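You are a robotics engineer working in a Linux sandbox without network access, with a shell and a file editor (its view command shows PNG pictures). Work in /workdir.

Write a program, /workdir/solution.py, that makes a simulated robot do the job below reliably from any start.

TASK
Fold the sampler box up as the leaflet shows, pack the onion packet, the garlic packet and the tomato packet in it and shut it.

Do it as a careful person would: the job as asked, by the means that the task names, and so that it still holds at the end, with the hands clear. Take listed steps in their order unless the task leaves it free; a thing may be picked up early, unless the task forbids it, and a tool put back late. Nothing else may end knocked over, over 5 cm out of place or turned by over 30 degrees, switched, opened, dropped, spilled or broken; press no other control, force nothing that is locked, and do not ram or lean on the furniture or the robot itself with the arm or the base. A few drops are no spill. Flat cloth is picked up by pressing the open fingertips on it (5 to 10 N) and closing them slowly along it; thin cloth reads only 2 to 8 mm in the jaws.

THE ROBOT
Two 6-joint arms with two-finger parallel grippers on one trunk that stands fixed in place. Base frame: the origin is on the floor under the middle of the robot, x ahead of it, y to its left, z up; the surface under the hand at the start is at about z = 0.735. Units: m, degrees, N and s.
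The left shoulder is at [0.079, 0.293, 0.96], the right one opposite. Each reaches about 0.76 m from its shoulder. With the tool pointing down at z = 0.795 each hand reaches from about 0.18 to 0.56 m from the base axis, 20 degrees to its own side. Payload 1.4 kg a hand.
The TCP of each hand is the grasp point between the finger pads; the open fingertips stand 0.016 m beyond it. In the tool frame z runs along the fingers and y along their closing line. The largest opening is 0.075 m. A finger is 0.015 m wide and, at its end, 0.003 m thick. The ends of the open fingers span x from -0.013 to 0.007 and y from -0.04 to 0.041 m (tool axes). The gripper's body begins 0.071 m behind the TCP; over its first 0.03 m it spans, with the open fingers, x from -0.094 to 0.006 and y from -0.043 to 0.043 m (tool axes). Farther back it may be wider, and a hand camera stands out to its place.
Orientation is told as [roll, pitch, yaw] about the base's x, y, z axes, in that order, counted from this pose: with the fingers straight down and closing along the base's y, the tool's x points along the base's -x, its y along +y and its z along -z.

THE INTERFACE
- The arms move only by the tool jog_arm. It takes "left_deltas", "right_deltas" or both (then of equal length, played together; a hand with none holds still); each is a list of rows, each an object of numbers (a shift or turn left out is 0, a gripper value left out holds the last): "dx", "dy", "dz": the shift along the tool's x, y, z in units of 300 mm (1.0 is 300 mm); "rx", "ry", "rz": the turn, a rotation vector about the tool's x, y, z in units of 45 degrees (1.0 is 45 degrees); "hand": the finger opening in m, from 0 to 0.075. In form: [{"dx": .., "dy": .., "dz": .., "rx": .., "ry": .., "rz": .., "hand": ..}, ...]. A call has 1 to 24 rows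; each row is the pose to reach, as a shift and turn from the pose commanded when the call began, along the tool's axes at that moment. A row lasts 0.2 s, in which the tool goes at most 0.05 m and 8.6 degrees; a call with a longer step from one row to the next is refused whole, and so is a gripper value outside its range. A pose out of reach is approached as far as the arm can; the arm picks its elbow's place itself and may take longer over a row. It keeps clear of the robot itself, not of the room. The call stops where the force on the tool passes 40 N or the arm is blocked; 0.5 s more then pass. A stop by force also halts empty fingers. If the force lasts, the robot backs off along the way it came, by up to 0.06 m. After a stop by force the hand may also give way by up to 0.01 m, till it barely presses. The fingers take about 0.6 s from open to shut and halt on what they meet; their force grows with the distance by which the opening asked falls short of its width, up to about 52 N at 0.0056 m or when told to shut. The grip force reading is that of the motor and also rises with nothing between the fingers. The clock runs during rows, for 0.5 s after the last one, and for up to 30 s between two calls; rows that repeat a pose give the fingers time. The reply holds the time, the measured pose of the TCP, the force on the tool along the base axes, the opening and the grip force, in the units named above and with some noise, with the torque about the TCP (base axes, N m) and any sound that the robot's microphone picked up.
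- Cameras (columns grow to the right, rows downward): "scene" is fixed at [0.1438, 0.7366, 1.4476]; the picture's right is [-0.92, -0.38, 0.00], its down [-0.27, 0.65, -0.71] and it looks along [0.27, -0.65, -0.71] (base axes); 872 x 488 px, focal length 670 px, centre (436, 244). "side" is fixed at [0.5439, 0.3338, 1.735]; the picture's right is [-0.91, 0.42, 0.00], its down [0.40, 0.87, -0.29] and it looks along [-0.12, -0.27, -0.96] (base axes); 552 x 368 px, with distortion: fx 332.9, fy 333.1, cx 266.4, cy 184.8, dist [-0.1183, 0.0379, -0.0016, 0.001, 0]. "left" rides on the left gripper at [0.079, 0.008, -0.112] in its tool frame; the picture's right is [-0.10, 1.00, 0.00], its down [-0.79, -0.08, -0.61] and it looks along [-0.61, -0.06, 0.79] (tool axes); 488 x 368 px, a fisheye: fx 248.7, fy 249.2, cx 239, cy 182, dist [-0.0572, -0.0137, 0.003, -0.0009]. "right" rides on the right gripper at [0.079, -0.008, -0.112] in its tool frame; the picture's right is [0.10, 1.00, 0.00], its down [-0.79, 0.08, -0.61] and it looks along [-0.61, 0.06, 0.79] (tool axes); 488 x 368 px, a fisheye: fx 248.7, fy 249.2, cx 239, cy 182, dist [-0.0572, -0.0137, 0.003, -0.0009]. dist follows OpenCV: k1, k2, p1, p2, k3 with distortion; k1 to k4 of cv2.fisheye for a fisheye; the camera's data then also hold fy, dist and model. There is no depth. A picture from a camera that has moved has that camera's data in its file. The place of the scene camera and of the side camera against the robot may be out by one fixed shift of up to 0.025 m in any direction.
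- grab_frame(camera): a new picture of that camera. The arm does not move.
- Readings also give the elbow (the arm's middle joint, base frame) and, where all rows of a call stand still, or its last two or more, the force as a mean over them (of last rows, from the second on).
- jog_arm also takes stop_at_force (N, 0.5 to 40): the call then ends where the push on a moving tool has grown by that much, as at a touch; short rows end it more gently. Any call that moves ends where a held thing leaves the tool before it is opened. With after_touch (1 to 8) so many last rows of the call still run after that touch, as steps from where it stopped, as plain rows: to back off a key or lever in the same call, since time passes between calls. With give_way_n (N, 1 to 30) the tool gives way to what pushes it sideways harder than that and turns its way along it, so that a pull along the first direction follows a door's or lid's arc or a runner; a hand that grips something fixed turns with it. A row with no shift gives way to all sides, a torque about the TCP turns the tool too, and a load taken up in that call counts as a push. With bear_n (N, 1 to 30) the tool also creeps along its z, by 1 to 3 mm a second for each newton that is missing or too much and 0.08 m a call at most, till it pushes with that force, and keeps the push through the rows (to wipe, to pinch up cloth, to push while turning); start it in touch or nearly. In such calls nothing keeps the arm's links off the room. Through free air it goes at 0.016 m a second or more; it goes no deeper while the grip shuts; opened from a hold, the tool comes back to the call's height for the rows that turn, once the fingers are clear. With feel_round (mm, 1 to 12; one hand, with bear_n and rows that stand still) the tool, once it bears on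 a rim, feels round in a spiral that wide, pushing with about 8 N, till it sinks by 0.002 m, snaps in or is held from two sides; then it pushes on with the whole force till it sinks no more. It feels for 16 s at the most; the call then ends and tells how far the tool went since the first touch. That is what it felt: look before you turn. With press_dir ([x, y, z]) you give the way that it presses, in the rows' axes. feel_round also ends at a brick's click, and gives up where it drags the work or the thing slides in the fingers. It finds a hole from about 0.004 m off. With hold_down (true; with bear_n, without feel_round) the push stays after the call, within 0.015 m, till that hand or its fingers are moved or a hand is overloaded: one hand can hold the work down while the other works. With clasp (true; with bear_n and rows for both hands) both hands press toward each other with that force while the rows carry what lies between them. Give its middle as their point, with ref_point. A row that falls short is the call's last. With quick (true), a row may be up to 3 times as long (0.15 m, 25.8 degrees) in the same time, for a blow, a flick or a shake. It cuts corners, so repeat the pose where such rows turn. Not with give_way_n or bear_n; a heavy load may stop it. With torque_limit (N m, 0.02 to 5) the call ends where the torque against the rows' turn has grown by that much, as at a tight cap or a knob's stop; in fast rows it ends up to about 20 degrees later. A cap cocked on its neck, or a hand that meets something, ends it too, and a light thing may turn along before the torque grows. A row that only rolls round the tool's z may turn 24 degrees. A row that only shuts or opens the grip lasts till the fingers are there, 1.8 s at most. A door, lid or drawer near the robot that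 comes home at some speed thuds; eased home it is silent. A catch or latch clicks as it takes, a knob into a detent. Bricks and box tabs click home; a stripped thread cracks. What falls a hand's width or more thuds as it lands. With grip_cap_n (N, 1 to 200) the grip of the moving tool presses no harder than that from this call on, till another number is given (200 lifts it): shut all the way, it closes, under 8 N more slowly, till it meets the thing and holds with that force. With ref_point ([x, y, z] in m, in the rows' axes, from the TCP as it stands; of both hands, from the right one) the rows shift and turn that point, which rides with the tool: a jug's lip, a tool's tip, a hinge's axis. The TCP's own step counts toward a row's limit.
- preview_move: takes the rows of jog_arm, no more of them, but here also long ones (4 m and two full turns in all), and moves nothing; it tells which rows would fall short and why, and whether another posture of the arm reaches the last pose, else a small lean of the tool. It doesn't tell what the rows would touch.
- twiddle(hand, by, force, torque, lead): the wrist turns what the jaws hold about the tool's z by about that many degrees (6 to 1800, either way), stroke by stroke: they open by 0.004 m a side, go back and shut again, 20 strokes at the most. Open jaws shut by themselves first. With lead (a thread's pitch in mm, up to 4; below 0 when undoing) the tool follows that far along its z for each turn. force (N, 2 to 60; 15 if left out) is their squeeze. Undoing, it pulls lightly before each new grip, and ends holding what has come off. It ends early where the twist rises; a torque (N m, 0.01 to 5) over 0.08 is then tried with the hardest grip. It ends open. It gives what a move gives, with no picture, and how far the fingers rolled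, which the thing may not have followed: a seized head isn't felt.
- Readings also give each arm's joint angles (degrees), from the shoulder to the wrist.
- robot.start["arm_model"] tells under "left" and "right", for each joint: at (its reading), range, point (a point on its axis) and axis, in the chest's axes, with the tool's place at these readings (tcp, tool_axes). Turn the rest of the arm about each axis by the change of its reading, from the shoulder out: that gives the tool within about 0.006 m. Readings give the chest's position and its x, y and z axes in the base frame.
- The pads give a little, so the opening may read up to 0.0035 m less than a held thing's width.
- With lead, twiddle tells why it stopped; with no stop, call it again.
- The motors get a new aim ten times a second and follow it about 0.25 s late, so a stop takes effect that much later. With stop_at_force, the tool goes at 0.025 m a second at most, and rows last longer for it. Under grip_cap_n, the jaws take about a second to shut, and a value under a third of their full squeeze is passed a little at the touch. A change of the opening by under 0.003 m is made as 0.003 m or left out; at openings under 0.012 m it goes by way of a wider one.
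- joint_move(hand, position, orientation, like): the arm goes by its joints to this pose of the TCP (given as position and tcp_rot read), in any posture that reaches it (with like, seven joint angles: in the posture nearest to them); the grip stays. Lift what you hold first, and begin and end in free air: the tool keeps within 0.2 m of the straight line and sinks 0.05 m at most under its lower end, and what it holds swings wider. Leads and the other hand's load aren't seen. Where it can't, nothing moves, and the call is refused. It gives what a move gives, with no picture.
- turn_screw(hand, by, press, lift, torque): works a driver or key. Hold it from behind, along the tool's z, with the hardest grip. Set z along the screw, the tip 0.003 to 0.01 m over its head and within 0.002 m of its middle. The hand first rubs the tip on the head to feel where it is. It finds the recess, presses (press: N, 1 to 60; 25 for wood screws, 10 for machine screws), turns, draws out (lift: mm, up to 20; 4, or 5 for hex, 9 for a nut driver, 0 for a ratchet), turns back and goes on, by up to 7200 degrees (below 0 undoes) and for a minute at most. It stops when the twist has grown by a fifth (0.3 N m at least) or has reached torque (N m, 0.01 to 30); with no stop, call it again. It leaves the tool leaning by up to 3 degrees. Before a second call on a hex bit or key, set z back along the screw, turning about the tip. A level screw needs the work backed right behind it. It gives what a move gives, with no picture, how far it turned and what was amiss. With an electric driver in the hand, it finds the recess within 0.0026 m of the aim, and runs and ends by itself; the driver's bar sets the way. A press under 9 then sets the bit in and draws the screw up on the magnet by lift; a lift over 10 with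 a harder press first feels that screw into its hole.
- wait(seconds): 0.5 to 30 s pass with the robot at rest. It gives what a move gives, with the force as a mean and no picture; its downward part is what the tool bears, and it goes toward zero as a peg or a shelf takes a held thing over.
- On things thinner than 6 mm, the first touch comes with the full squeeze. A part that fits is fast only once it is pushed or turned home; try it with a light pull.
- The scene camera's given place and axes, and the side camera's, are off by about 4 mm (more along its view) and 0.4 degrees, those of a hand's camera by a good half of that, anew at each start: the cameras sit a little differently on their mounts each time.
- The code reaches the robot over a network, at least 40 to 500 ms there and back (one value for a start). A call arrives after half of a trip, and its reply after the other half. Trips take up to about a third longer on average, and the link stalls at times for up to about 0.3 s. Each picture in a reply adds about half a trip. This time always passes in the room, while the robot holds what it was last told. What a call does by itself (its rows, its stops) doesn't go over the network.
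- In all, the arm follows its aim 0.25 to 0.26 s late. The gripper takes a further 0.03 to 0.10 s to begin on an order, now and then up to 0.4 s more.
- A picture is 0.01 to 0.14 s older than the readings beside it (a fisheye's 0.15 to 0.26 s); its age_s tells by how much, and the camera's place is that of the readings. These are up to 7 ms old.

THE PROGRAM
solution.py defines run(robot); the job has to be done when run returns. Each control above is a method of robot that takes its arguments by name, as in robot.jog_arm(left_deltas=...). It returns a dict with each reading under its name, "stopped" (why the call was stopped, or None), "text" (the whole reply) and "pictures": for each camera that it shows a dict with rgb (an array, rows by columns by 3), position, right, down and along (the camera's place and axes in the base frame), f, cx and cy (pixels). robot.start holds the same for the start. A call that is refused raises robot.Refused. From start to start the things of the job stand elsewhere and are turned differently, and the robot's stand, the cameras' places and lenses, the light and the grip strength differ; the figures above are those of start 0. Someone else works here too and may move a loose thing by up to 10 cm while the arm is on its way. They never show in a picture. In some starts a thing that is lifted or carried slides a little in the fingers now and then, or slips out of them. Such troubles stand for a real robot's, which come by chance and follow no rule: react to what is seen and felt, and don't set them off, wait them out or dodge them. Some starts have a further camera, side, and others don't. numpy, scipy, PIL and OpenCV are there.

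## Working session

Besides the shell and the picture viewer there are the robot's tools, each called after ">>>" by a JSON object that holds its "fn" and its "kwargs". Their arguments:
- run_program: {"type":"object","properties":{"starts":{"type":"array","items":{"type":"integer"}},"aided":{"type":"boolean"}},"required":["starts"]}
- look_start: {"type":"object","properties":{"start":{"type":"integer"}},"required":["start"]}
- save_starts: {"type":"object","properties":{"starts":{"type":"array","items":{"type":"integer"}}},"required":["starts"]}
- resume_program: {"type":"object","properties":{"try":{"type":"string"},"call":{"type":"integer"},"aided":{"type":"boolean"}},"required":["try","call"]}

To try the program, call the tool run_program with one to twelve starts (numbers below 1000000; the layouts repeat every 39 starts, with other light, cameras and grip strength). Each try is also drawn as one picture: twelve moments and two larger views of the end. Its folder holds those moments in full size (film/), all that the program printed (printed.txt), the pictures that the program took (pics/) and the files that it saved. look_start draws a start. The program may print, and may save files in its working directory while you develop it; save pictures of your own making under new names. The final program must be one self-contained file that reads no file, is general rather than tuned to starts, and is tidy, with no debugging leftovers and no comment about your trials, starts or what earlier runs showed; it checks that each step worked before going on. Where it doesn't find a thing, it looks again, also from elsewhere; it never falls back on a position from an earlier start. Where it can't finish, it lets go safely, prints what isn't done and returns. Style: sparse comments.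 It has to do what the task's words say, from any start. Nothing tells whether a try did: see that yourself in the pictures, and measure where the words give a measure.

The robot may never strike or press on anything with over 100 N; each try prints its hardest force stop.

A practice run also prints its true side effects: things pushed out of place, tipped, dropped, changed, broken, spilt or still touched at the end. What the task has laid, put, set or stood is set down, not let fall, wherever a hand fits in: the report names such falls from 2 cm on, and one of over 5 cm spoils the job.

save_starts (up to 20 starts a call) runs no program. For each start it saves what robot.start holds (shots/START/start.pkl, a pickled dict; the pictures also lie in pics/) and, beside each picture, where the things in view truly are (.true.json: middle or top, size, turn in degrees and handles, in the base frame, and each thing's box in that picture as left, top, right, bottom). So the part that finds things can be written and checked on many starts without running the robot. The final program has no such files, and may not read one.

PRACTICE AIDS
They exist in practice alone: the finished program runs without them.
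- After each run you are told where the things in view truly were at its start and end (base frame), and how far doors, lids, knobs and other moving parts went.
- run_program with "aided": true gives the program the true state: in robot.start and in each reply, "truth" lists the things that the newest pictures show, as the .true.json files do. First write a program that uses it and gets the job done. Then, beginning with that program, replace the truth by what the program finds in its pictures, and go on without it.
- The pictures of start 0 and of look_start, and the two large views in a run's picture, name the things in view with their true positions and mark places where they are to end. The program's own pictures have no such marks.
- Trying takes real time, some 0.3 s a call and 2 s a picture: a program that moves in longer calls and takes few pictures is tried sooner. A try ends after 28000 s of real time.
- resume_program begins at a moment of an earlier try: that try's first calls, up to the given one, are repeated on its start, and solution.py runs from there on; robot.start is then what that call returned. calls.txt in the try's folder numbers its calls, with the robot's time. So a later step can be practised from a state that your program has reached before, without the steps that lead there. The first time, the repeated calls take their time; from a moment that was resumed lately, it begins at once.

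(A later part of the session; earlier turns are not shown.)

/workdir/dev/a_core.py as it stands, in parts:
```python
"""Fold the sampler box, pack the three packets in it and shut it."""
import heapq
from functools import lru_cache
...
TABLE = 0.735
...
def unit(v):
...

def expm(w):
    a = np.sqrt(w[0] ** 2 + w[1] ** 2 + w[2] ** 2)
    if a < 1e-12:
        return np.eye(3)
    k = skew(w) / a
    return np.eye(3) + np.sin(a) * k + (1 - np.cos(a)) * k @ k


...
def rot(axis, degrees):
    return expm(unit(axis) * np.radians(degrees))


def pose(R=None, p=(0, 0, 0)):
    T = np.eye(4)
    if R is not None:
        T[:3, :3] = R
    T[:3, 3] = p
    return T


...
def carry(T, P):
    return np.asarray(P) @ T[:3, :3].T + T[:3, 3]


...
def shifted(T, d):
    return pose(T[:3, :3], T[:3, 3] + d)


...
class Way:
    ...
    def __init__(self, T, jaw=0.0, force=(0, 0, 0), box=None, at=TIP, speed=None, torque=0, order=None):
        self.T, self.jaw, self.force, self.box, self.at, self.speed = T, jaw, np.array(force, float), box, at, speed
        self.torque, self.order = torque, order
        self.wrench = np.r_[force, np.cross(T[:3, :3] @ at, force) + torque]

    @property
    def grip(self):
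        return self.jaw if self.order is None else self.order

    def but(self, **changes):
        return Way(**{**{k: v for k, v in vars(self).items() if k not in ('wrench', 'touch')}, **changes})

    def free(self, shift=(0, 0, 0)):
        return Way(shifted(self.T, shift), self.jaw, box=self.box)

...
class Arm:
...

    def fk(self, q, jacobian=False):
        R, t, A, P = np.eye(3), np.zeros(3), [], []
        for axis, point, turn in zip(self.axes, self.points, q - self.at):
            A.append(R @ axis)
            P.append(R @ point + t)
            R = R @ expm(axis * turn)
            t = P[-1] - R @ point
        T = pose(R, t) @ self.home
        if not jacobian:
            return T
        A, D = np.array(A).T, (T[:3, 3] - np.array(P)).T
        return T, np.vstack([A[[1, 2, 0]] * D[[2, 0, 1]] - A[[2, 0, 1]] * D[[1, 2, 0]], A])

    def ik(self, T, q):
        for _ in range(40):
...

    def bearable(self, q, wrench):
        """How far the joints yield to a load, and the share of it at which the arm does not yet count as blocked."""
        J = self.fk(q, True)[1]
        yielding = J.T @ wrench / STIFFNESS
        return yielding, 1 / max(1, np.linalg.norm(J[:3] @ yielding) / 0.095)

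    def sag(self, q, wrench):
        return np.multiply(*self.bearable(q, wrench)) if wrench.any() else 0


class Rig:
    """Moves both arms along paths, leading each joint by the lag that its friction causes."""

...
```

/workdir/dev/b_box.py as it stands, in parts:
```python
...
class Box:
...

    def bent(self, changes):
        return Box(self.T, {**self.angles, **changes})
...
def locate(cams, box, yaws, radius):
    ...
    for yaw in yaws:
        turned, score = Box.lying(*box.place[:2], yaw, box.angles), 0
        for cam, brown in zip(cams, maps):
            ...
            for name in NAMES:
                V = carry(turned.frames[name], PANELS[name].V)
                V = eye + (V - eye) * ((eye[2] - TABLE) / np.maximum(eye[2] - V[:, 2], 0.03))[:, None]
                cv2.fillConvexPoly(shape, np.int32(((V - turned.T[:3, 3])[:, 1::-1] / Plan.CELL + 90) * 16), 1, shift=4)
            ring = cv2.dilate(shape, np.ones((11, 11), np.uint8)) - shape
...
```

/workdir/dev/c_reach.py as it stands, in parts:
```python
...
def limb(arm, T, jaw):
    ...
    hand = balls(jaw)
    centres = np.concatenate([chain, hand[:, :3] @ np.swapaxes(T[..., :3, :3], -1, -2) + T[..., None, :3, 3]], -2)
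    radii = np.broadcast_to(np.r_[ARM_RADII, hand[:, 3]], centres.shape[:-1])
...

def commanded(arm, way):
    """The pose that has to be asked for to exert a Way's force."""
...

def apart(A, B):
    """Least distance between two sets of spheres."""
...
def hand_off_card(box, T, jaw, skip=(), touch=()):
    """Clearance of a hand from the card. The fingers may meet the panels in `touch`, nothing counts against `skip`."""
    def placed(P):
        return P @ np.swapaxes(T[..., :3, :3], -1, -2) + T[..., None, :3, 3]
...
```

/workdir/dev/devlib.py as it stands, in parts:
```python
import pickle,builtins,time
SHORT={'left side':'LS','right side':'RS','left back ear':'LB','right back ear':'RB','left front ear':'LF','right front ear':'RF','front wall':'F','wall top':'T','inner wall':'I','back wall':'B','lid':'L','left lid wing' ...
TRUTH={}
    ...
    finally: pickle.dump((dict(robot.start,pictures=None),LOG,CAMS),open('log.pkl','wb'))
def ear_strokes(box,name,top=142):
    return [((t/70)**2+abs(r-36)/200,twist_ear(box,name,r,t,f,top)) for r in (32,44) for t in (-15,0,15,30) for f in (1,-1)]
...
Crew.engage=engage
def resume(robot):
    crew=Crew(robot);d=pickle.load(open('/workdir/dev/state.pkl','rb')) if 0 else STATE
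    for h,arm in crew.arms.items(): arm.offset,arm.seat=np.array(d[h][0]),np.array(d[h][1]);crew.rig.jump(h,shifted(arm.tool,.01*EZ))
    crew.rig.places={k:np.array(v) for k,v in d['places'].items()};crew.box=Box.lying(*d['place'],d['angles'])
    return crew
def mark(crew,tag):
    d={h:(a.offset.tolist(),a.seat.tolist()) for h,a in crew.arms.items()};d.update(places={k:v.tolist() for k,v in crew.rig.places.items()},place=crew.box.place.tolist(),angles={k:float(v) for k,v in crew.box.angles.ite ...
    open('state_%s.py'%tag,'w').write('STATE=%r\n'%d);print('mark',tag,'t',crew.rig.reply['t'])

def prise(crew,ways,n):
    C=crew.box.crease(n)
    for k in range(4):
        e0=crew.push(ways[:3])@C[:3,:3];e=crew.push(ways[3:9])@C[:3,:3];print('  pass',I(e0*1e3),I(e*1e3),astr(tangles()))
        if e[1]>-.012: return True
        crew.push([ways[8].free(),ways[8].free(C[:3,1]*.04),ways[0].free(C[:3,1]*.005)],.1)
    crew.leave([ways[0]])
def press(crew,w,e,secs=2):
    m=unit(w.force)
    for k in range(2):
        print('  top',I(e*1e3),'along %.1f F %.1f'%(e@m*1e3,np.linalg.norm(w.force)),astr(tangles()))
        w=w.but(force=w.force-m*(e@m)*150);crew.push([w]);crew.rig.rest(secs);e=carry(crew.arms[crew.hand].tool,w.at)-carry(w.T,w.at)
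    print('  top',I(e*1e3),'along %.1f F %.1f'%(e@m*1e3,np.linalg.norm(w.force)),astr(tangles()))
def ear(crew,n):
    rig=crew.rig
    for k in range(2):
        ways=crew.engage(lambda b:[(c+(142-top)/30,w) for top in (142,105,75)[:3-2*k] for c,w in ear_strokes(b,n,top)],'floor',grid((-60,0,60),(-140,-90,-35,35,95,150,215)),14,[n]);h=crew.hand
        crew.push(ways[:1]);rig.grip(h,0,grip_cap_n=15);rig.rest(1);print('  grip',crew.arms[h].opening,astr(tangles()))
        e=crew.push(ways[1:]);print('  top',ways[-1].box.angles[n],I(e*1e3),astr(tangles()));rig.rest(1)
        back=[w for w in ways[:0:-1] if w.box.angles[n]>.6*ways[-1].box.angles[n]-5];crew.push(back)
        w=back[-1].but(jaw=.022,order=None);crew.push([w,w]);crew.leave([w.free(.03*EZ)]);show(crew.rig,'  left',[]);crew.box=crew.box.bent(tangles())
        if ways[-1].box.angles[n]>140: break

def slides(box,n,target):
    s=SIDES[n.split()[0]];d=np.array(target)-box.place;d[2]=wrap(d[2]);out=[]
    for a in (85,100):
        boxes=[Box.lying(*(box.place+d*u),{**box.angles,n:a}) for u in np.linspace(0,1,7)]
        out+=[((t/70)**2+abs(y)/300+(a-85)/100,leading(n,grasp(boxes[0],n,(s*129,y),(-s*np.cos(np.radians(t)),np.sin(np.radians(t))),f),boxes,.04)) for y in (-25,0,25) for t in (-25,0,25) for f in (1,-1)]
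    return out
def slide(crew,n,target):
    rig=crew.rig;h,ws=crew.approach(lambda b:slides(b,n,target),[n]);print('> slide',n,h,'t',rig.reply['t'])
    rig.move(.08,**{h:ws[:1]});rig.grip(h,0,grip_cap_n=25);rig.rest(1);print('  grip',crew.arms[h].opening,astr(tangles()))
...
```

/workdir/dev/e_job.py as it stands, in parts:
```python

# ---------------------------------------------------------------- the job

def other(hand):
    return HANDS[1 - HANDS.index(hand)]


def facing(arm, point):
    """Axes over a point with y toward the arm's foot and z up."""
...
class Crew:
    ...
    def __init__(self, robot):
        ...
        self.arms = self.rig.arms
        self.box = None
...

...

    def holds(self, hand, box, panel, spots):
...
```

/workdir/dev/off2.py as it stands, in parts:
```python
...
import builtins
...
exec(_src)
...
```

View /workdir/pics/r.png

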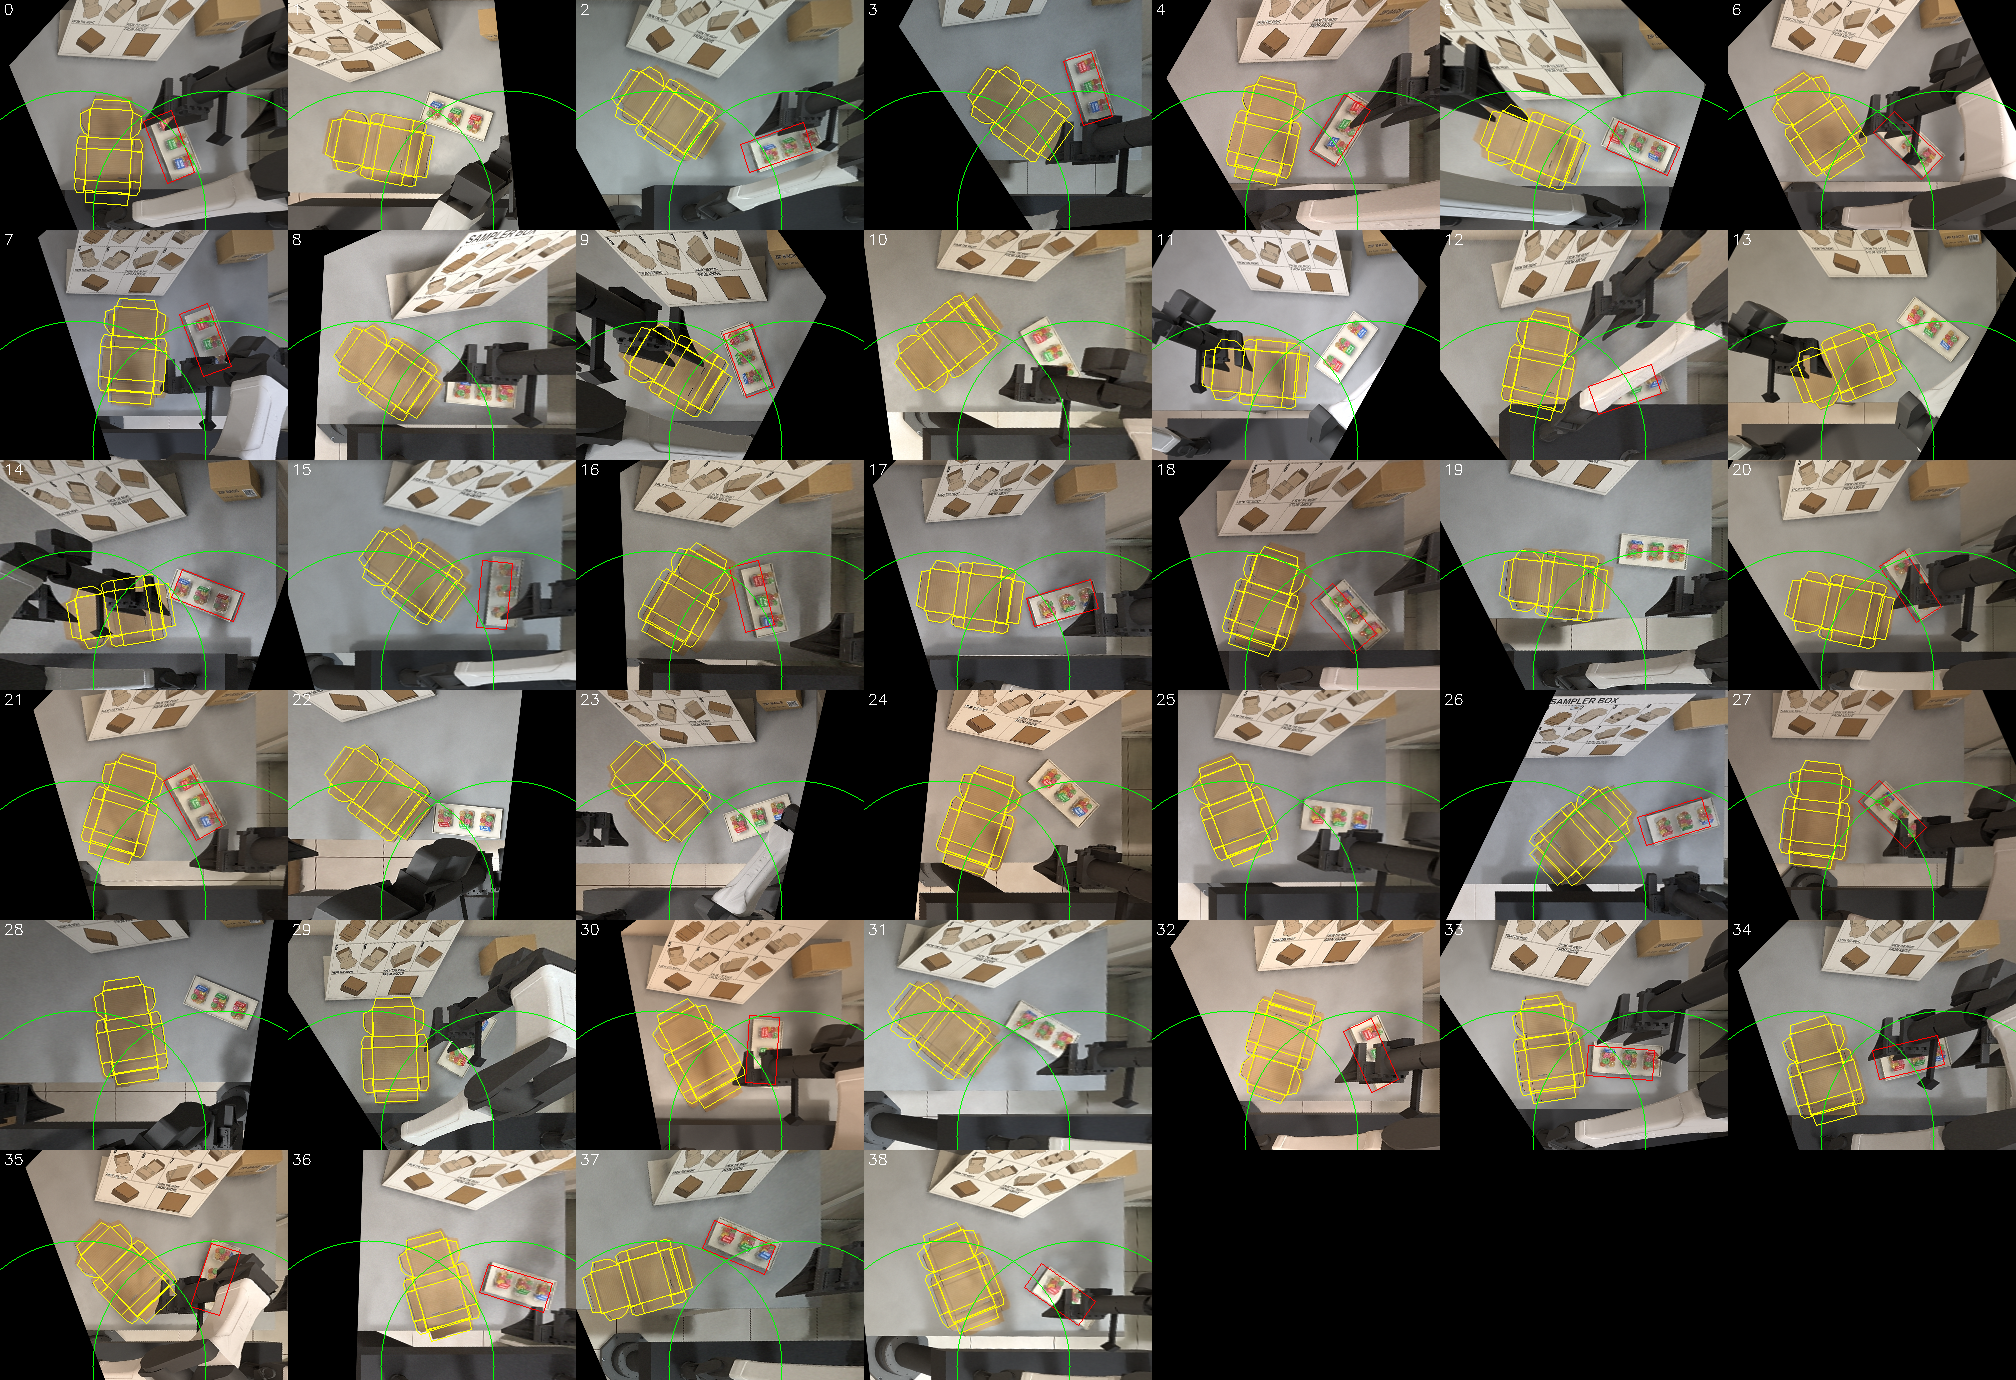

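```bash
cd /workdir/dev; mkdir -p old/v2; cp *.py old/v2/; python3 - <<'E'
import re
s=open('a_core.py').read()
# vectorised geometry
s=s.replace('''def pose(R=None, p=(0, 0, 0)):
    T = np.eye(4)
    if R is not None:
        T[:3, :3] = R
    T[:3, 3] = p
    return T
''','''def pose(R=np.eye(3), p=(0, 0, 0)):
    T = np.zeros(np.broadcast_shapes(R.shape[:-2], np.shape(p)[:-1]) + (4, 4))
    T[..., :3, :3], T[..., :3, 3], T[..., 3, 3] = R, p, 1
    return T


def planar(place):
    """The transforms for places (x, y, yaw) on the table."""
    x, y, yaw = np.moveaxis(np.asarray(place, float), -1, 0)
    return pose(turned(EZ, np.radians(yaw)), np.stack([x, y, 0 * x], -1))
''')
s=s.replace('''def expm(w):
    a = np.sqrt(w[0] ** 2 + w[1] ** 2 + w[2] ** 2)
    if a < 1e-12:
        return np.eye(3)
    k = skew(w) / a
    return np.eye(3) + np.sin(a) * k + (1 - np.cos(a)) * k @ k
''','''def turned(axis, radians):
    k, a = skew(axis), np.asarray(radians)[..., None, None]
    return np.eye(3) + np.sin(a) * k + (1 - np.cos(a)) * (k @ k)


def expm(w):
    a = np.sqrt(w[0] ** 2 + w[1] ** 2 + w[2] ** 2) + 1e-15
    return turned(w / a, a)
''')
s=s.replace('''    return expm(unit(axis) * np.radians(degrees))''','''    return turned(unit(axis), np.radians(degrees))''')
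s=s.replace('''    return np.asarray(P) @ T[:3, :3].T + T[:3, 3]
''','''    """Points P[n, 3], or one point, as they lie under the transforms T[..., 4, 4]."""
    return P @ np.swapaxes(T[..., :3, :3], -1, -2) + (T[..., None, :3, 3] if np.ndim(P) > 1 else T[..., :3, 3])
''')
s=s.replace('''    return pose(T[:3, :3], T[:3, 3] + d)''','''    return pose(T[..., :3, :3], T[..., :3, 3] + d)''')
a=s.index('    def fk(self');b=s.index('    def ik(self')
s=s[:a]+'''    def fk(self, q, jacobian=False):
        R, t, A, P = np.broadcast_to(np.eye(3), q.shape[:-1] + (3, 3)), 0, [], []
        for axis, point, turn in zip(self.axes, self.points, np.moveaxis(q - self.at, -1, 0)):
            A.append(R @ axis)
            P.append(R @ point + t)
            R = R @ turned(axis, turn)
            t = P[-1] - R @ point
        T = pose(R, t) @ self.home
        if not jacobian:
            return T
        A, D = np.stack(A, -1), T[..., :3, 3:] - np.stack(P, -1)
        return T, np.concatenate([np.cross(A, D, axis=-2), A], -2)

'''+s[b:]
a=s.index('    def bearable(self');b=s.index('class Rig')
s=s[:a]+'''    def bearable(self, q, wrench):
        """How far the joints yield to a load, and the share of it at which the arm does not yet count as blocked."""
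        J = self.fk(q, True)[1]
        yielding = (J * wrench[..., None]).sum(-2) / STIFFNESS
        share = 1 / np.maximum(1, np.linalg.norm((J[..., :3, :] * yielding[..., None, :]).sum(-1), axis=-1) / 0.095)
        return yielding * share[..., None], share

    def sag(self, q, wrench):
        return self.bearable(q, wrench)[0] if wrench.any() else 0


'''+s[b:]
s=s.replace("if k not in ('wrench', 'touch')}","if k != 'wrench'}")
s=s.replace("self.torque, self.order = torque, order","self.torque, self.order = np.zeros(3) + torque, order")
s=s.replace('''    def free(self, shift''','''    def moved(self, G):
        return self.but(T=G @ self.T, force=G[:3, :3] @ self.force, torque=G[:3, :3] @ self.torque)

    def free(self, shift''')
open('a_core.py','w').write(s)

s=open('c_reach.py').read()
a=s.index('def commanded');b=s.index('def apart')
s=s[:a]+'''def exerting(arm, T, wrench, jaw):
    """What it costs an arm to exert wrenches at poses T[..., 4, 4], and its spheres as they stand and as commanded."""
    q, (spare, spheres) = posture(arm, T)[0], limb(arm, T, jaw)
    yielding, share = arm.bearable(q, wrench)
    left, asked = limb(arm, arm.fk(q + yielding), jaw)
    cramped = np.maximum(0.3 - np.linalg.norm(T[..., :2, 3] - arm.points[0, :2], axis=-1), 0) * np.linalg.norm(wrench, axis=-1) / 2
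    cost = np.maximum(1 - spare / 25, 0) ** 2 + 2 * (1 - share) + cramped ** 2
    return np.where((spare > 4) & (left > 3), cost, np.inf), np.stack([spheres, asked], -3)


'''+s[b:]
s=s.replace("hand[:, :3] @ np.swapaxes(T[..., :3, :3], -1, -2) + T[..., None, :3, 3]]","carry(T, hand[:, :3])]")
a=s.index('    def placed(P)')
s=s[:a]+'''    fingers = off_card(box, carry(T, skin(jaw)), 0.001, (*skip, *touch))
    return np.minimum(fingers, off_card(box, carry(T, BODY[:, :3]), BODY[:, 3], skip))
'''
open('c_reach.py','w').write(s)
s=open('b_box.py').read()
s=s.replace("turned, score = Box.lying","tried, score = Box.lying").replace("turned.frames[name]","tried.frames[name]").replace("turned.T[:3, 3]","tried.T[:3, 3]")
s=s.replace('''    def bent(self, changes):''','''    @property
    def home(self):
        """The same box at the origin, where strokes are laid out."""
        return Box.lying(0, 0, 0, self.angles)

    def slope(self, name):
        return sum(self.angles.get(n, 0) for n in lineage(name))

    def bent(self, changes):''')
open('b_box.py','w').write(s)
E
cat > d_moves.py <<'E'


# ---------------------------------------------------------------- strokes
# A stroke is a list of Legs. It is laid out for a box at the origin, and begins and ends in free air.

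class Leg(list):
    """Ways that are run in one go. `rest`: seconds to stay after them; `finds`: the range in which the opening must then lie."""

    def __init__(self, ways, rest=0, finds=None, **options):
        super().__init__(ways)
        self.rest, self.finds, self.options = rest, finds, options

    def moved(self, G):
        return Leg([way.moved(G) for way in self], self.rest, self.finds, **self.options)


def leaning(frame, yaw, out=0, side=0):
    """Tool axes for fingers that point down a frame's z, with the hand leaning toward its y and its x."""
    turn = np.radians(yaw)
    return frame[:3, :3] @ axes([-np.tan(np.radians(side)), -np.tan(np.radians(out)), -1], [np.cos(turn), np.sin(turn), 0])


def tipped(R, point, local=TIP):
    return pose(R, point - R @ local)


def standing(R, point, jaw=0.0):
    """Tool pose with the fingertips over a point and the lowest of them at its height."""
    T = tipped(R, point)
    return shifted(T, EZ * (point[2] - carry(T, skin(jaw))[..., 2].min(-1))[..., None])


def fingertip(jaw, finger):
    return TIP + EY * finger * jaw / 2


class Nip:
    """One fingertip stands on the card behind a crease while the other finger draws the panel up toward it."""

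    def __init__(self, box, name, R, spot, stand):
        self.box, self.name, self.R, self.stand = box, name, R, stand
        self.C = box.crease(name)
        self.finger, self.foot = -int(np.sign(R[:, 1] @ self.C[:3, 1])), carry(self.C, [spot, -stand, HALF])

    def way(self, jaw, lean, angle, down, inward=0, lift=0, **more):
        jaw = round(min(jaw, 0.075), 4)
        tip = fingertip(jaw, self.finger)
        T = tipped(rot(self.C[:3, 0], lean) @ self.R, self.foot, tip)
        T[2, 3] += self.foot[2] - carry(T, skin(jaw, self.finger))[:, 2].min()
        force = -down * EZ - inward * self.C[:3, 1]
        return Way(T, jaw, force, self.box.bent({self.name: angle}), tip, torque=self.C[:3, 0] * lift * jaw, **more)

    def stroke(self, lean, lift, legs):
        angle, last, tip = self.box.angles[self.name], legs[-1][-1], fingertip(0.075, self.finger)
        touch = self.way(0.075, lean, angle, 3, 0, 0.4 * lift, speed=0.015)
        opened = Way(tipped(last.T[:3, :3], carry(last.T, last.at), tip), 0.075, -6 * EZ, last.box, tip)
        return [Leg([touch.free(0.014 * EZ)], speed=0.1), Leg([touch, self.way(0.075, lean, angle, 14, 0, 1.5 * lift)], speed=0.08), *legs,
                Leg([opened, touch.but(torque=0, speed=None), touch.free(0.014 * EZ)], speed=0.1, turn=50, squeeze=200)]


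def break_crease(box, name, R, spot):
    """A lying panel is caught by its edge, and rises as the hand leans over."""
    depth, long = PANELS[name].depth, name in ('lid flap', 'inner wall')
    nip, ways = Nip(box, name, R, spot, 0.066 - depth), []
    catch = [nip.way(0.066, -2.6, 0, 14, 2, -5, order=0.057), nip.way(0.066, -2.6, 0, 22, 5, -4, order=0.054)]
    for angle, share in ((5, 0.6), (15, 1), (25, 0.8), (35, 0.3), (43, 0.1)):
        x, z = nip.stand + depth * np.cos(np.radians(angle)), depth * np.sin(np.radians(angle)) - 2 * HALF
        ways.append(nip.way(np.hypot(x, z), np.degrees(np.arctan2(z, x)), angle, 21 - angle / 12, 5, share * (7 if long else 4.5), order=0.054))
    return nip.stroke(-2.3, -3.3, [Leg(catch, squeeze=15 if long else 12, closing=0.015), Leg(ways, turn=18)])


def fold_over(box, name, R, spot, top):
    """The pad gets behind a raised panel, and the closing jaws lay it over unless its edge would jam on the pad."""
    depth, rest, long = PANELS[name].depth, np.radians(box.angles[name]), name in ('lid flap', 'inner wall')
    first = np.interp(box.angles[name], [35, 80], [-0.04, 0.25])
    stand = min(0.05, (0.069 - depth * np.cos(rest - first)) / np.cos(first))
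    last = np.arcsin(min(0.66, 0.021 / stand))
    nip, grasp, ways = Nip(box, name, R, spot, stand), depth * np.sin(rest - first) - stand * np.sin(first), []
    for lean in np.linspace(first, last, 5):
        across = np.arcsin(min(0.9, (grasp + stand * np.sin(lean)) / depth))
        jaw = stand * np.cos(lean) + depth * np.cos(across)
        ways.append(nip.way(jaw, np.degrees(lean), np.degrees(lean + across), 18, 2.5, 1, order=jaw - 0.006))
    legs = [Leg(ways, speed=0.05, turn=20, squeeze=11 if long else 8, closing=0.03)]
    if across > 0.93:
        angle = np.radians(top)
        jaw = (HALF + stand * np.sin(angle) + 0.0035 * np.cos(angle)) / np.sin(angle - last) - 0.001
        legs.append(Leg([ways[-1].but(order=jaw)], rest=3, squeeze=16 if long else 12, closing=0.03))
    return nip.stroke(np.degrees(first), -1.0 * (first < 0), legs)


def nips(stroke, box, name, *more):
    C = box.crease(name)
    return [((side / 40) ** 2 + abs(spot) * 3, stroke(box, name, leaning(C, yaw, 0, side), spot, *more))
            for yaw in (0, 180) for side in (0, -12, 12, -24, 24) for spot in ((0,) if 'wing' in name else (0, -0.02, 0.02))]


def grasp(box, name, point, tilt, flip):
    """Tool pose that has a panel between the pads at a point of the blank, the fingers tilted off the panel's way down."""
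    panel = PANELS[name]
    down = -(PANELS[panel.parent] if 'ear' in name else panel).out
    along = rot(EZ, tilt) @ down
    return box.frames[name] @ pose(axes(along, flip * np.cross(EZ, along)), mm(*point, 0))


def leading(ways, jaw, squeeze, back=(), **options):
    """Take a panel at the first Way, lead it through the others, and let go at the last of those in `back`."""
    def gripping(ways):
        return [way.but(jaw=0.003, order=0) for way in ways]
    first, last = ways[0].free().but(jaw=jaw), [*ways, *back][-1].free().but(jaw=jaw)
    return [Leg([first.free(0.04 * EZ)], speed=0.1), Leg([first]), Leg(gripping([first]), 1, (0.001, 0.014), squeeze=squeeze),
            Leg(gripping(ways[1:]), 1 if back else 0, **options), *([Leg(gripping(back))] if back else []),
            Leg([last, last, last.free(0.035 * EZ)], speed=0.1, squeeze=200)]


def twist_ear(box, name, radius, tilts, flip, top):
    side, s, f = PANELS[name].parent, np.sign(PANELS[name].hinge[0]), PANELS[name].out[1]
    ways = []
    for angle, tilt in np.linspace((box.angles[name], tilts[0]), (top, tilts[1]), 9):
        bent = box.bent({side: 87, name: angle})
        ways.append(Way(grasp(bent, name, (s * 127, f * (65.7 + radius)), s * f * tilt, flip), box=bent))
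    return leading(ways, 0.022, 15, [w for w in ways[::-1] if w.box.angles[name] > 0.6 * top - 5])


def lift_front(box, spot, tilt, flip):
    """The raised inner wall is gripped and carried along until the front wall stands."""
    ways, bend = [], box.slope('inner wall') - box.angles['front wall']
    for front in np.linspace(box.angles['front wall'], 92, 8):
        slope = np.interp(front, [box.angles['front wall'], 92], [max(box.slope('inner wall'), 75), 112])
        bent = box.bent({'front wall': front, 'wall top': (slope - front) / 2, 'inner wall': (slope - front) / 2})
        force = bent.frames['front wall'][:3, 2] * np.interp(front - box.angles['front wall'], [0, 13], [0, 5])
        T = grasp(bent, 'inner wall', (spot, -152), tilt, flip)
        ways.append(Way(T, force=force, box=bent, at=carry(inv(T) @ bent.frames['front wall'], mm(spot, -116, 0))))
    rest = box.bent({'front wall': 50, 'wall top': min(bend, 55) / 2, 'inner wall': min(bend, 55) / 2})
    return leading(ways, 0.035, 25, [Way(grasp(rest, 'inner wall', (spot, -152), tilt, flip), box=rest)], speed=0.05)


def roll_front(box, spot, side, yaw):
    """One finger pushes the front wall up while the other lays the inner wall over it; then the jaws close on both."""
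    C = box.crease('front wall')
    finger = int(np.sign(leaning(C, yaw)[:, 1] @ C[:3, 1]))

    def way(out, height, lean, jaw, front, bend, inward=0, down=0, **more):
        R, tip = rot(C[:3, 0], -lean) @ leaning(C, yaw, 0, side), fingertip(jaw / 1000, finger)
        bent = box.bent({'front wall': front, 'wall top': bend / 2, 'inner wall': bend / 2})
        force = -inward * C[:3, 1] - down * EZ
        return Way(tipped(R, carry(C, mm(spot, out, height)), tip), jaw / 1000, force, bent, tip,
                   torque=np.cross(-finger * jaw / 1000 * R[:, 1], -down * EZ), **more)
    front, bend = box.angles['front wall'], box.slope('inner wall') - box.angles['front wall']
    start = way(92, 35, 32, 45, front, bend)
    over = [way(45, 35, 32, 45, 55, bend, 1.5), way(20, 35, 32, 45, 70, 85, 4, 1), way(2, 35, 32, 45, 90, 80, 8, 2)]
    down = [way(2, 35, 22, 40, 90, 95, 7, 6), way(2, 34, 2, 34, 90, 120, 5, 8), way(2, 26, 0, 27, 90, 143, 3, 6)]
    shut = [way(2, 18, 0, 16, 90, 168, 1, 3, order=0.008), way(2, 13, 0, 10, 90, 180, order=0)]
    clear = way(12, 13, 0, 30, 90, 180)
    return [Leg([start.free(0.04 * EZ)], speed=0.1), Leg([start]), Leg(over), Leg(down, speed=0.04, turn=20), Leg(shut, 1.5, speed=0.04, squeeze=30, closing=0.02),
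            Leg([clear, clear, clear.free(0.045 * EZ)], speed=0.1, squeeze=200)]
E
cat > e_plan.py <<'E'


# ---------------------------------------------------------------- choosing strokes and places

def other(hand):
    return HANDS[1 - HANDS.index(hand)]


HOLD_AXES = [(0.0, leaning(np.eye(4), yaw)) for yaw in range(0, 360, 45)]
HOLD_AXES += [((lean / 75) ** 2, rot(EZ, way) @ leaning(np.eye(4), yaw, lean))
              for lean in (18, 35) for way in range(0, 360, 45) for yaw in range(0, 360, 45)]


class Task:
    """Strokes that would each do one step, and the spots where the other hand may pin the card meanwhile."""

    def __init__(self, touch, strokes, spots=(), down=0):
        self.name, self.down, self.strokes, costs, keys = touch[0], down, [], [], []
        for cost, legs in strokes:
            ways = [way for leg in legs for way in leg]
            clear = min(hand_off_card(w.box, w.T, w.jaw, touch=touch) for w in ways[1::2])
            if clear > 0.002:
                self.strokes.append(legs)
                costs.append(cost + max(1 - clear / 0.012, 0) ** 2)
                work = [way for leg in legs[2:-1] for way in leg]
                far = max(work, key=lambda w: gap(ways[1].T, w.T)[1] / 300 + gap(ways[1].T, w.T)[0])
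                keys.append([ways[0].free(0.045 * EZ), ways[1], work[len(work) // 4], work[len(work) // 2], far,
                             max(work, key=lambda w: np.linalg.norm(w.force)), ways[-1].free(0.035 * EZ)])
        self.costs, self.rated = np.array(costs), {}
        self.T, self.wrench = (np.array([[getattr(w, k) for w in ways] for ways in keys]) for k in ('T', 'wrench'))
        if keys:
            self.jaw = keys[0][1].jaw
        if keys and down:
            self.find_holds(spots, [w.box for w in keys[0][1:5]])

    def find_holds(self, spots, states):
        R = np.array([R for _, R in HOLD_AXES])
        H = np.concatenate([standing(R, mm(*spot, 3) + TABLE * EZ) for spot in spots])
        costs, hand = np.tile([cost for cost, _ in HOLD_AXES], len(spots)), balls(0)
        flat = [n for n in NAMES if all(abs(b.angles.get(m, 0)) < 4 for b in states for m in lineage(n))]
        clear = np.min([off_card(box, carry(H, hand[:, :3]), hand[:, 3], flat) for box in states], 0)
        self.holds, costs = H[clear > 0.003], (costs + np.maximum(1 - clear / 0.02, 0) ** 2 / 3)[clear > 0.003]
        self.hold_costs, self.pairs = costs, {}

    def pair_costs(self, i):
        """What each hold costs beside one stroke, by the distance between the two hands."""
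        if i not in self.pairs:
            def spheres(T, jaw):
                return np.concatenate([carry(T, balls(jaw)[:, :3]), np.broadcast_to(balls(jaw)[:, 3:], T.shape[:-2] + (20, 1))], -1)
            between = apart(spheres(self.holds, 0), spheres(self.T[i], self.jaw).reshape(-1, 4))
            self.pairs[i] = np.where(between > 0.02, self.hold_costs + np.maximum(1 - between / 0.06, 0) ** 2, np.inf)
        return self.pairs[i]

    def options(self, crew, place, limit=2.5):
        """For the box at a place: (cost, hand, stroke's number, hold) for the best few strokes, cheapest first."""
        G, found = planar(place), []
        for hand, arm in crew.arms.items() if self.strokes else ():
            T = G @ self.T
            near = np.flatnonzero(posture(arm, T)[1].min(1) > 4)
            if not len(near):
                continue
            wrench = (self.wrench[near].reshape(-1, 3) @ G[:3, :3].T).reshape(len(near), -1, 6)
            costs, spheres = exerting(arm, T[near], wrench, self.jaw)
            costs = costs.max(1) + self.costs[near] + crew.table.hindrance(T[near], spheres[:, :, 0], self.jaw)
            ranks = [k for k in np.argsort(costs)[:6] if costs[k] < limit]
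            helper = crew.arms[other(hand)]
            if not self.down:
                parked = limb(helper, crew.parks[helper.name], 0.075)[1]
                found += [(costs[k], hand, near[k], None) for k in ranks if apart(spheres[k], parked).min() > 0.02]
            elif ranks:
                H = G @ self.holds
                spare = np.minimum(posture(helper, H)[1], posture(helper, shifted(H, 0.06 * EZ))[1])
                reach = np.where(spare > 4, np.maximum(1 - spare / 25, 0) ** 2, np.inf)
                for k in ranks:
                    rough = reach + self.pair_costs(near[k])
                    few = np.argsort(rough)[:90:2]
                    few = few[rough[few] + costs[k] < min([limit] + [f[0] + 0.3 for f in found])]
                    if not len(few):
                        continue
                    effort, pinning = exerting(helper, H[few], np.r_[-1.15 * self.down * EZ, 0, 0, 0], 0)
                    between = apart(pinning, np.swapaxes(spheres[k], 0, 1).reshape(2, -1, 4)).min(1)
                    between = np.minimum(between, apart(limb(helper, shifted(H[few], 0.06 * EZ), 0)[1], spheres[k, [0, -1], 0].reshape(-1, 4)))
                    total = costs[k] + effort + self.hold_costs[few] + np.maximum(1 - between / 0.06, 0) ** 2
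                    total += crew.table.hindrance(H[few, None], pinning[:, :1], 0) + np.where(between > 0.02, 0, np.inf)
                    found += [(total[j], hand, near[k], self.holds[few[j]]) for j in np.argsort(total)[:2] if total[j] < limit]
        return sorted(found, key=lambda f: f[0])

    def cost(self, crew, place):
        key = tuple(np.round(place, 3))
        if key not in self.rated:
            self.rated[key] = min([f[0] for f in self.options(crew, place)], default=9)
        return self.rated[key]


def spots(xs, ys):
    return [(x, y) for x in xs for y in ys]


def nip_task(box, name, top):
    box, touch = box.home, [name, PANELS[name].parent]
    if name == 'inner wall':
        box, touch = box.bent({'wall top': 0, name: box.slope(name) - box.angles['front wall']}), touch + ['front wall']
    return Task(touch, nips(break_crease, box.bent({name: 0}), name) if box.angles[name] < 8 else nips(fold_over, box, name, top))


def ear_task(box, name):
    rest, tilts = box.angles[name], [(a, b) for a in (-15, 5, 25) for b in (-15, 5, 25)]
    strokes = [((a / 70) ** 2 + (b / 70) ** 2 + abs(a - b) / 150 + (148 - top) / 60, twist_ear(box.home, name, 38, (a, b), flip, top))
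               for top in (148, 95) if top > rest / 0.6 + 50 or top == 148 for a, b in tilts for flip in (1, -1)]
    return Task([name], strokes, spots((-60, 0, 60), (-140, -95, -35, 35, 95, 150, 215)), 14)


def lift_task(box):
    strokes = [((tilt / 60) ** 2 + abs(spot) / 300, lift_front(box.home, spot, tilt, flip))
               for spot in (-20, 0, 20) for tilt in (-25, 0, 25) for flip in (1, -1)]
    return Task(['inner wall', 'wall top'], strokes, spots((-60, -30, 0, 30, 60), (-5, 15)), 20)


def roll_task(box):
    strokes = [((side / 40) ** 2 + abs(spot) / 300, roll_front(box.home, spot, side, yaw))
               for spot in (-15, 0, 15) for side in (-15, 0, 15) for yaw in (0, 180)]
    return Task(['inner wall', 'wall top', 'front wall'], strokes, spots((-60, -30, 0, 30, 60), (15, 40)), 18)


def slide_task(box, target):
    """Grip a raised side and lead the box to another place."""
    G, strokes = inv(planar(box.place)), []
    step = np.r_[target[:2] - box.place[:2], wrap(target[2] - box.place[2])]
    for side, s in SIDES.items():
        name = side + ' side'
        if box.angles[name] > 55:
            boxes = [Box(G @ Box.lying(*(box.place + step * u)).T, {**box.angles, name: max(86, box.angles[name])}) for u in np.linspace(0, 1, 7)]
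            for y, tilt, flip in itertools.product((-25, 0, 25), (-25, 0, 25), (1, -1)):
                ways = [Way(grasp(b, name, (s * 129, y), tilt, flip), box=b) for b in boxes]
                strokes.append(((tilt / 70) ** 2 + abs(y) / 300, leading(ways, 0.036, 25, speed=0.05, turn=20)))
    return Task(['left side', 'right side'], strokes)
E
sed -i 's/^import heapq$/import heapq\nimport itertools/' a_core.py
git mv 2>/dev/null; mv e_job.py f_crew.py; python3 - <<'E'
s=open('/workdir/dev/f_crew.py').read()
s=s.replace('''def other(hand):
    return HANDS[1 - HANDS.index(hand)]


''','')
s=s.replace("# ---------------------------------------------------------------- the job","# ---------------------------------------------------------------- getting about")
a=s.index('    def holds(self')
s=s[:a]+'''    def approach(self, task):
        """Bring the hands over the start of the best stroke, and aim it by a last look."""
        tried = 0
        for _ in range(6):
            place = self.box.place
            options = task.options(self, place, 4)[tried:]
            if not options:
                break
            _, hand, i, hold = options[0]
            G, first = planar(place), task.strokes[i][0][0]
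            helper = Way(self.parks[other(hand)], 0.075) if hold is None else Way(shifted(G @ hold, 0.06 * EZ))
            self.travel(**{hand: first.moved(G).free(0.045 * EZ), other(hand): helper})
            self.look(hands=[hand])
            d, a = gap(G, planar(self.box.place))
            if d + a / 300 > 0.02:
                continue
            G = planar(self.box.place)
            legs = [leg.moved(G) for leg in task.strokes[i]]
            hold = None if hold is None else Way(G @ hold, 0, -task.down * EZ)
            ways = [way for leg in legs for way in leg]
            if self.rig.allowed(**self.paths(hand, ways[::len(ways) // 25 + 1], hold)):
                return hand, legs, hold
            tried += 1
        raise Trouble('no way to get at the %s' % task.name)

    @staticmethod
    def paths(hand, ways, hold):
        if hold is None:
            return {hand: ways}
        return {hand: ways, other(hand): [hold.but(force=hold.force - w.force * [0.4, 0.4, 0]) for w in ways]}

    def perform(self, task):
        hand, legs, hold = self.approach(task)
        self.rig.move(**legs[0].options, **self.paths(hand, legs[0], hold and hold.free(0.012 * EZ)))
        for h in self.paths(hand, [], hold):
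            self.arms[h].learn()
        if hold:
            self.rig.move(0.08, **{other(hand): [hold.but(force=-3 * EZ, speed=0.015), hold]})
        for leg in legs[1:]:
            self.run(hand, leg, hold)
        clear = {hand: [legs[-1][-1].free(0.015 * EZ), legs[-1][-1].free(0.035 * EZ)]}
        if hold:
            clear[other(hand)] = [hold.free(), hold.free(0.06 * EZ)]
        self.rig.move(0.12, **clear)
        return hand

    def run(self, hand, leg, hold):
        self.rig.move(**{'speed': 0.06, **leg.options}, **self.paths(hand, leg, hold))
        if leg.rest:
            self.rig.rest(leg.rest)
        if leg.finds and not leg.finds[0] < self.arms[hand].opening < leg.finds[1]:
            raise Trouble('the %s hand missed its grip' % hand)

    def recover(self):
        """Open both hands, draw them off whatever they touch, and make sure of their commanded poses."""
        for h, arm in self.arms.items():
            for step in range(5):
                low = arm.tool[2, 3] < TABLE + 0.13
                with contextlib.suppress(Trouble):
                    if low and step == 0 and 0.0015 < arm.opening < 0.07:
                        self.rig.move(0.08, squeeze=200, **{h: [Way(arm.tool, min(arm.opening + 0.02 + 0.05 * (arm.opening > 0.014), 0.075))] * 2})
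                    elif low and step:
                        self.rig.move(0.08, **{h: [Way(arm.tool, arm.jaw).back(0.04)]})
        for _ in range(3):
            with contextlib.suppress(Trouble):
                self.travel(**{h: Way(self.parks[h], 0.075) for h in HANDS})
                break
        for h, arm in self.arms.items():
            if not arm.synced:
                self.rig.jump(h, shifted(arm.tool, 0.01 * EZ))
'''
s=s.replace("        self.box = None\n","        self.box, self.table = None, Table()\n")
open('/workdir/dev/f_crew.py','w').write(s)
s=open('/workdir/dev/a_core.py').read()
s=s.replace("import heapq","import contextlib\nimport heapq")
open('/workdir/dev/a_core.py','w').write(s)
E
cat > c_table.py <<'E'


class Table:
    edge, far = 0.2, 0.68

    def hindrance(self, T, spheres, jaw):
        tips = carry(T[:, min(1, T.shape[1] - 1)], np.array([fingertip(jaw, 1), fingertip(jaw, -1)]))
        off = ((tips[..., 0] < self.edge + 0.015) & (tips[..., 2] < TABLE + 0.01)).any(-1)
        return np.where(off | ((spheres[..., 0] + spheres[..., 3]).max((1, 2)) > self.far), np.inf, 0)
E
python3 - <<'E'
s=open('/workdir/dev/devlib.py').read()
a=s.index('def ear_strokes')
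s=s[:a]+'''def resume(robot):
    crew=Crew(robot);d=STATE
    for h,arm in crew.arms.items(): arm.offset,arm.seat=np.array(d[h][0]),np.array(d[h][1])
    crew.rig.places={k:np.array(v) for k,v in d['places'].items()};crew.box=Box.lying(*d['place'],d['angles'])
    if gap(crew.arms['left'].tool,crew.arms['right'].tool)[0]<.3: crew.recover()
    else:
        for h,arm in crew.arms.items(): crew.rig.jump(h,shifted(arm.tool,.01*EZ))
    return crew
def mark(crew,tag):
    d={h:(a.offset.tolist(),a.seat.tolist()) for h,a in crew.arms.items()};d.update(places={k:v.tolist() for k,v in crew.rig.places.items()},place=crew.box.place.tolist(),angles={k:float(v) for k,v in crew.box.angles.items()})
    open('state_%s.py'%tag,'w').write('STATE=%r\\n'%d);print('mark',tag,'t',crew.rig.reply['t'])
_approach=Crew.approach
def approach(crew,task):
    t0=time.process_time();hand,legs,hold=r=_approach(crew,task);Rb=crew.box.T[:3,:3];T=legs[1][0].T;crew.before=tangles()
    print('>',task.name,hand,'z',I(T[:3,2]@Rb*100),'x',I(T[:3,0]@Rb*100),'hold',hold and I(carry(inv(crew.box.T)@hold.T,TIP)*1000),'err',I((crew.box.place-tbox().place)*[1e3,1e3,1]) if TRUTH else '','t',crew.rig.reply['t'],'cpu %.1f'%(time.process_time()-t0))
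    return r
Crew.approach=approach
_run=Crew.run;VERBOSE=[1]
def run_leg(crew,hand,leg,hold):
    n=len(LOG)
    try: _run(crew,hand,leg,hold)
    finally:
        arm,w,Rb=crew.arms[hand],leg[-1],crew.box.T[:3,:3];now=tangles()
        snd=[l for e in LOG[n:] for l in e['r']['text'].splitlines() if 'sound' in l]
        if VERBOSE[0] or snd: print('   jaw %.1f/%.1f'%(arm.opening*1e3,w.jaw*1e3),'e',I((carry(arm.tool,w.at)-carry(w.T,w.at))@Rb*1e3),'F',I(arm.force@Rb),'lag',round(gap(arm.seen,arm.cmd)[0]*1e3),astr({k:v for k,v in now.items() if abs(v-crew.before.get(k,0))>2}),*snd)
Crew.run=run_leg
def do(crew,task,verbose=1,target=None):
    VERBOSE[0]=verbose;ok=True
    try:
        h=crew.perform(task)
        if target is not None: crew.box=Box.lying(*target,crew.box.angles).bent(tangles());crew.look(hands=[h])
    except Trouble as e: print('!',task.name,str(e)[:110],astr(tangles()));crew.recover();ok=False
    crew.box=crew.box.bent(tangles());show(crew.rig,'  =',[]);return ok
def slide(crew,*target): return do(crew,slide_task(crew.box,np.array(target)),0,target)
def fold(crew,n,top,goal,tries=5,verbose=0):
    for k in range(tries):
        if crew.box.slope(n)>=goal: break
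        do(crew,nip_task(crew.box,n,top),verbose)
def ear(crew,n,goal=78):
    for k in range(2):
        if crew.box.angles[n]<goal and not do(crew,ear_task(crew.box,n),0): break
'''
open('/workdir/dev/devlib.py','w').write(s)
E
cat > t9.py <<'E'
from off2 import *
crew=crew_at(11)
S={'left side':75,'right side':75};E={**S,**{n:82 for n in NAMES if 'ear' in n}}
B=lambda a:Box.lying(0,0,0).bent(a)
def build(which):
    T={}
    for w in which:
        t0=time.time()
        T[w]={'LS':lambda:nip_task(B({}),'left side',138),'RS':lambda:nip_task(B({}),'right side',138),
          'LF':lambda:ear_task(B(S),'left front ear'),'RF':lambda:ear_task(B(S),'right front ear'),'LB':lambda:ear_task(B(S),'left back ear'),'RB':lambda:ear_task(B(S),'right back ear'),
          'I':lambda:nip_task(B(E),'inner wall',138),'I2':lambda:nip_task(B({**E,'inner wall':35}),'inner wall',138),'lift':lambda:lift_task(B({**E,'wall top':35,'inner wall':35})),'roll':lambda:roll_task(B({**E,'front wall':47,'wall top':35,'inner wall':35}))}[w]()
        print(w,len(T[w].strokes),'%.1fs'%(time.time()-t0),end='; ')
    print();return T
def table(T,xs=(.32,.37,.42,.47),ys=(-.05,.0,.05,.1,.15,.2,.25,.3),yaws=(-120,-90,-60,-30,0,30,60)):
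    print('yaw:   ',*['%-*d'%(len(ys),a) for a in yaws])
    for w,t in T.items():
        t0=time.time()
        for x in xs: print('%-4s%3d'%(w,x*100),*[''.join((lambda c:'.' if c>2.4 else str(int(c*4)))(t.cost(crew,(x,y,a))) for y in ys) for a in yaws],'%.1fs'%(time.time()-t0) if x==xs[-1] else '')
if __name__=='__main__': table(build(sys.argv[1:]))
E
python3 t9.py LS RS LF RF LB RB I I2 lift roll
```

```text
LS 30 0.2s; RS 30 0.2s; LF 22 0.6s; RF 22 0.6s; LB 22 0.5s; RB 22 0.5s; I 10 0.2s; I2 10 0.2s; lift 18 0.3s; roll 10 0.2s; 
yaw:    -120     -90      -60      -30      0        30       60      
LS   32 00000000 00000000 00123321 ........ ........ ........ 10000001 
LS   37 00000000 00000000 00000000 00002332 00001245 00000012 00000000 
LS   42 00000000 00000000 01000000 00000000 00000011 00000000 01000000 
LS   47 10000001 20000000 01100000 00210000 11100000 20000000 11000000 0.9s
RS   32 10000001 00000000 00000000 00001100 01000001 00000000 00000000 
RS   37 00000000 00000000 00001000 00122110 23211112 10000000 00000000 
RS   42 01000000 00010000 00011100 11443211 57543222 41110111 00000000 
RS   47 11000000 00221000 00144221 44....43 ........ .4443333 10000001 0.7s
LF   32 ........ ........ ........ ........ 3....... 111236.. .55455.. 
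LF   37 65555579 ........ ........ ........ 24322236 111135.. 312335.. 
LF   42 5544578. ........ 4459.... 22222345 233323.. 111135.. 11234... 
LF   47 544678.. ........ 3357.... 32223355 234556.. 11234... 133..... 3.4s
RF   32 ........ ........ ........ 444445.. 444446.. 5678.... 4444558. 
RF   37 ........ ........ 55678... 44444... 4444.... ........ .64456.. 
RF   42 54434... ........ 45567... 4444..9. 457..... ........ ....68.. 
RF   47 53346... ........ 4456.... 444..... ........ ........ ........ 2.3s
LB   32 4444448. 22345447 32222234 21111111 45444444 ........ ........ 
LB   37 .64457.. 34444447 21111233 11111111 23211111 ........ ........ 
LB   42 ....68.. 64333447 21111244 11111112 12211111 1123.433 32234... 
LB   47 ........ ...6557. 33112345 21111113 23211112 1135.654 11235... 4.6s
RB   32 223444.. 32223... 444..... 655567.. 44444456 44444444 ........ 
RB   37 112335.. 4434877. 46...... ...667.. 44444456 44444445 65555579 
RB   42 11234... 346..787 ........ .....8.. 75444567 44444457 5544578. 
RB   47 133..... ........ ........ ........ ........ 44444568 544578.. 3.5s
I    32 ........ ........ ........ .322.... 00000001 00000100 00013221 
I    37 3222677. ........ 22333... 00000012 00000000 00002100 01243322 
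I    42 00001221 00000123 00000001 00000000 00010000 00013210 244..432 
I    47 00100000 00000000 10000000 01100000 00231100 0124.422 ........ 0.6s
I2   32 ........ ........ ........ .4...... 00000000 00001000 00003210 
I2   37 00012344 ........ 00000124 10000000 00100000 00011000 00133221 
I2   42 00021110 11111111 00000000 21000000 01110000 00023100 133..322 
I2   47 0125.211 3.333333 21000001 43000000 01.31000 0124.421 4......5 0.6s
lift 32 ........ ........ ........ 75...... 445..... ..6.4... ........ 
lift 37 3333467. ........ 3333.... 4....... 44...... .7644... 78...... 
lift 42 .4...... ........ .4...... 6....... 544..... 97646... ........ 
lift 47 ........ ...66... ........ ........ 55...... 8766.... ........ 1.1s
roll 32 ........ ........ ........ ........ 111124.. 454236.. ........ 
roll 37 ........ ........ ........ 44222... 11112... 65322... ........ 
roll 42 3345589. ........ 43334... 11115... 11123... 5432.... ........ 
roll 47 ..3467.. ........ 3..5.... 3223.... 2223.... ........ ........ 0.9s
```

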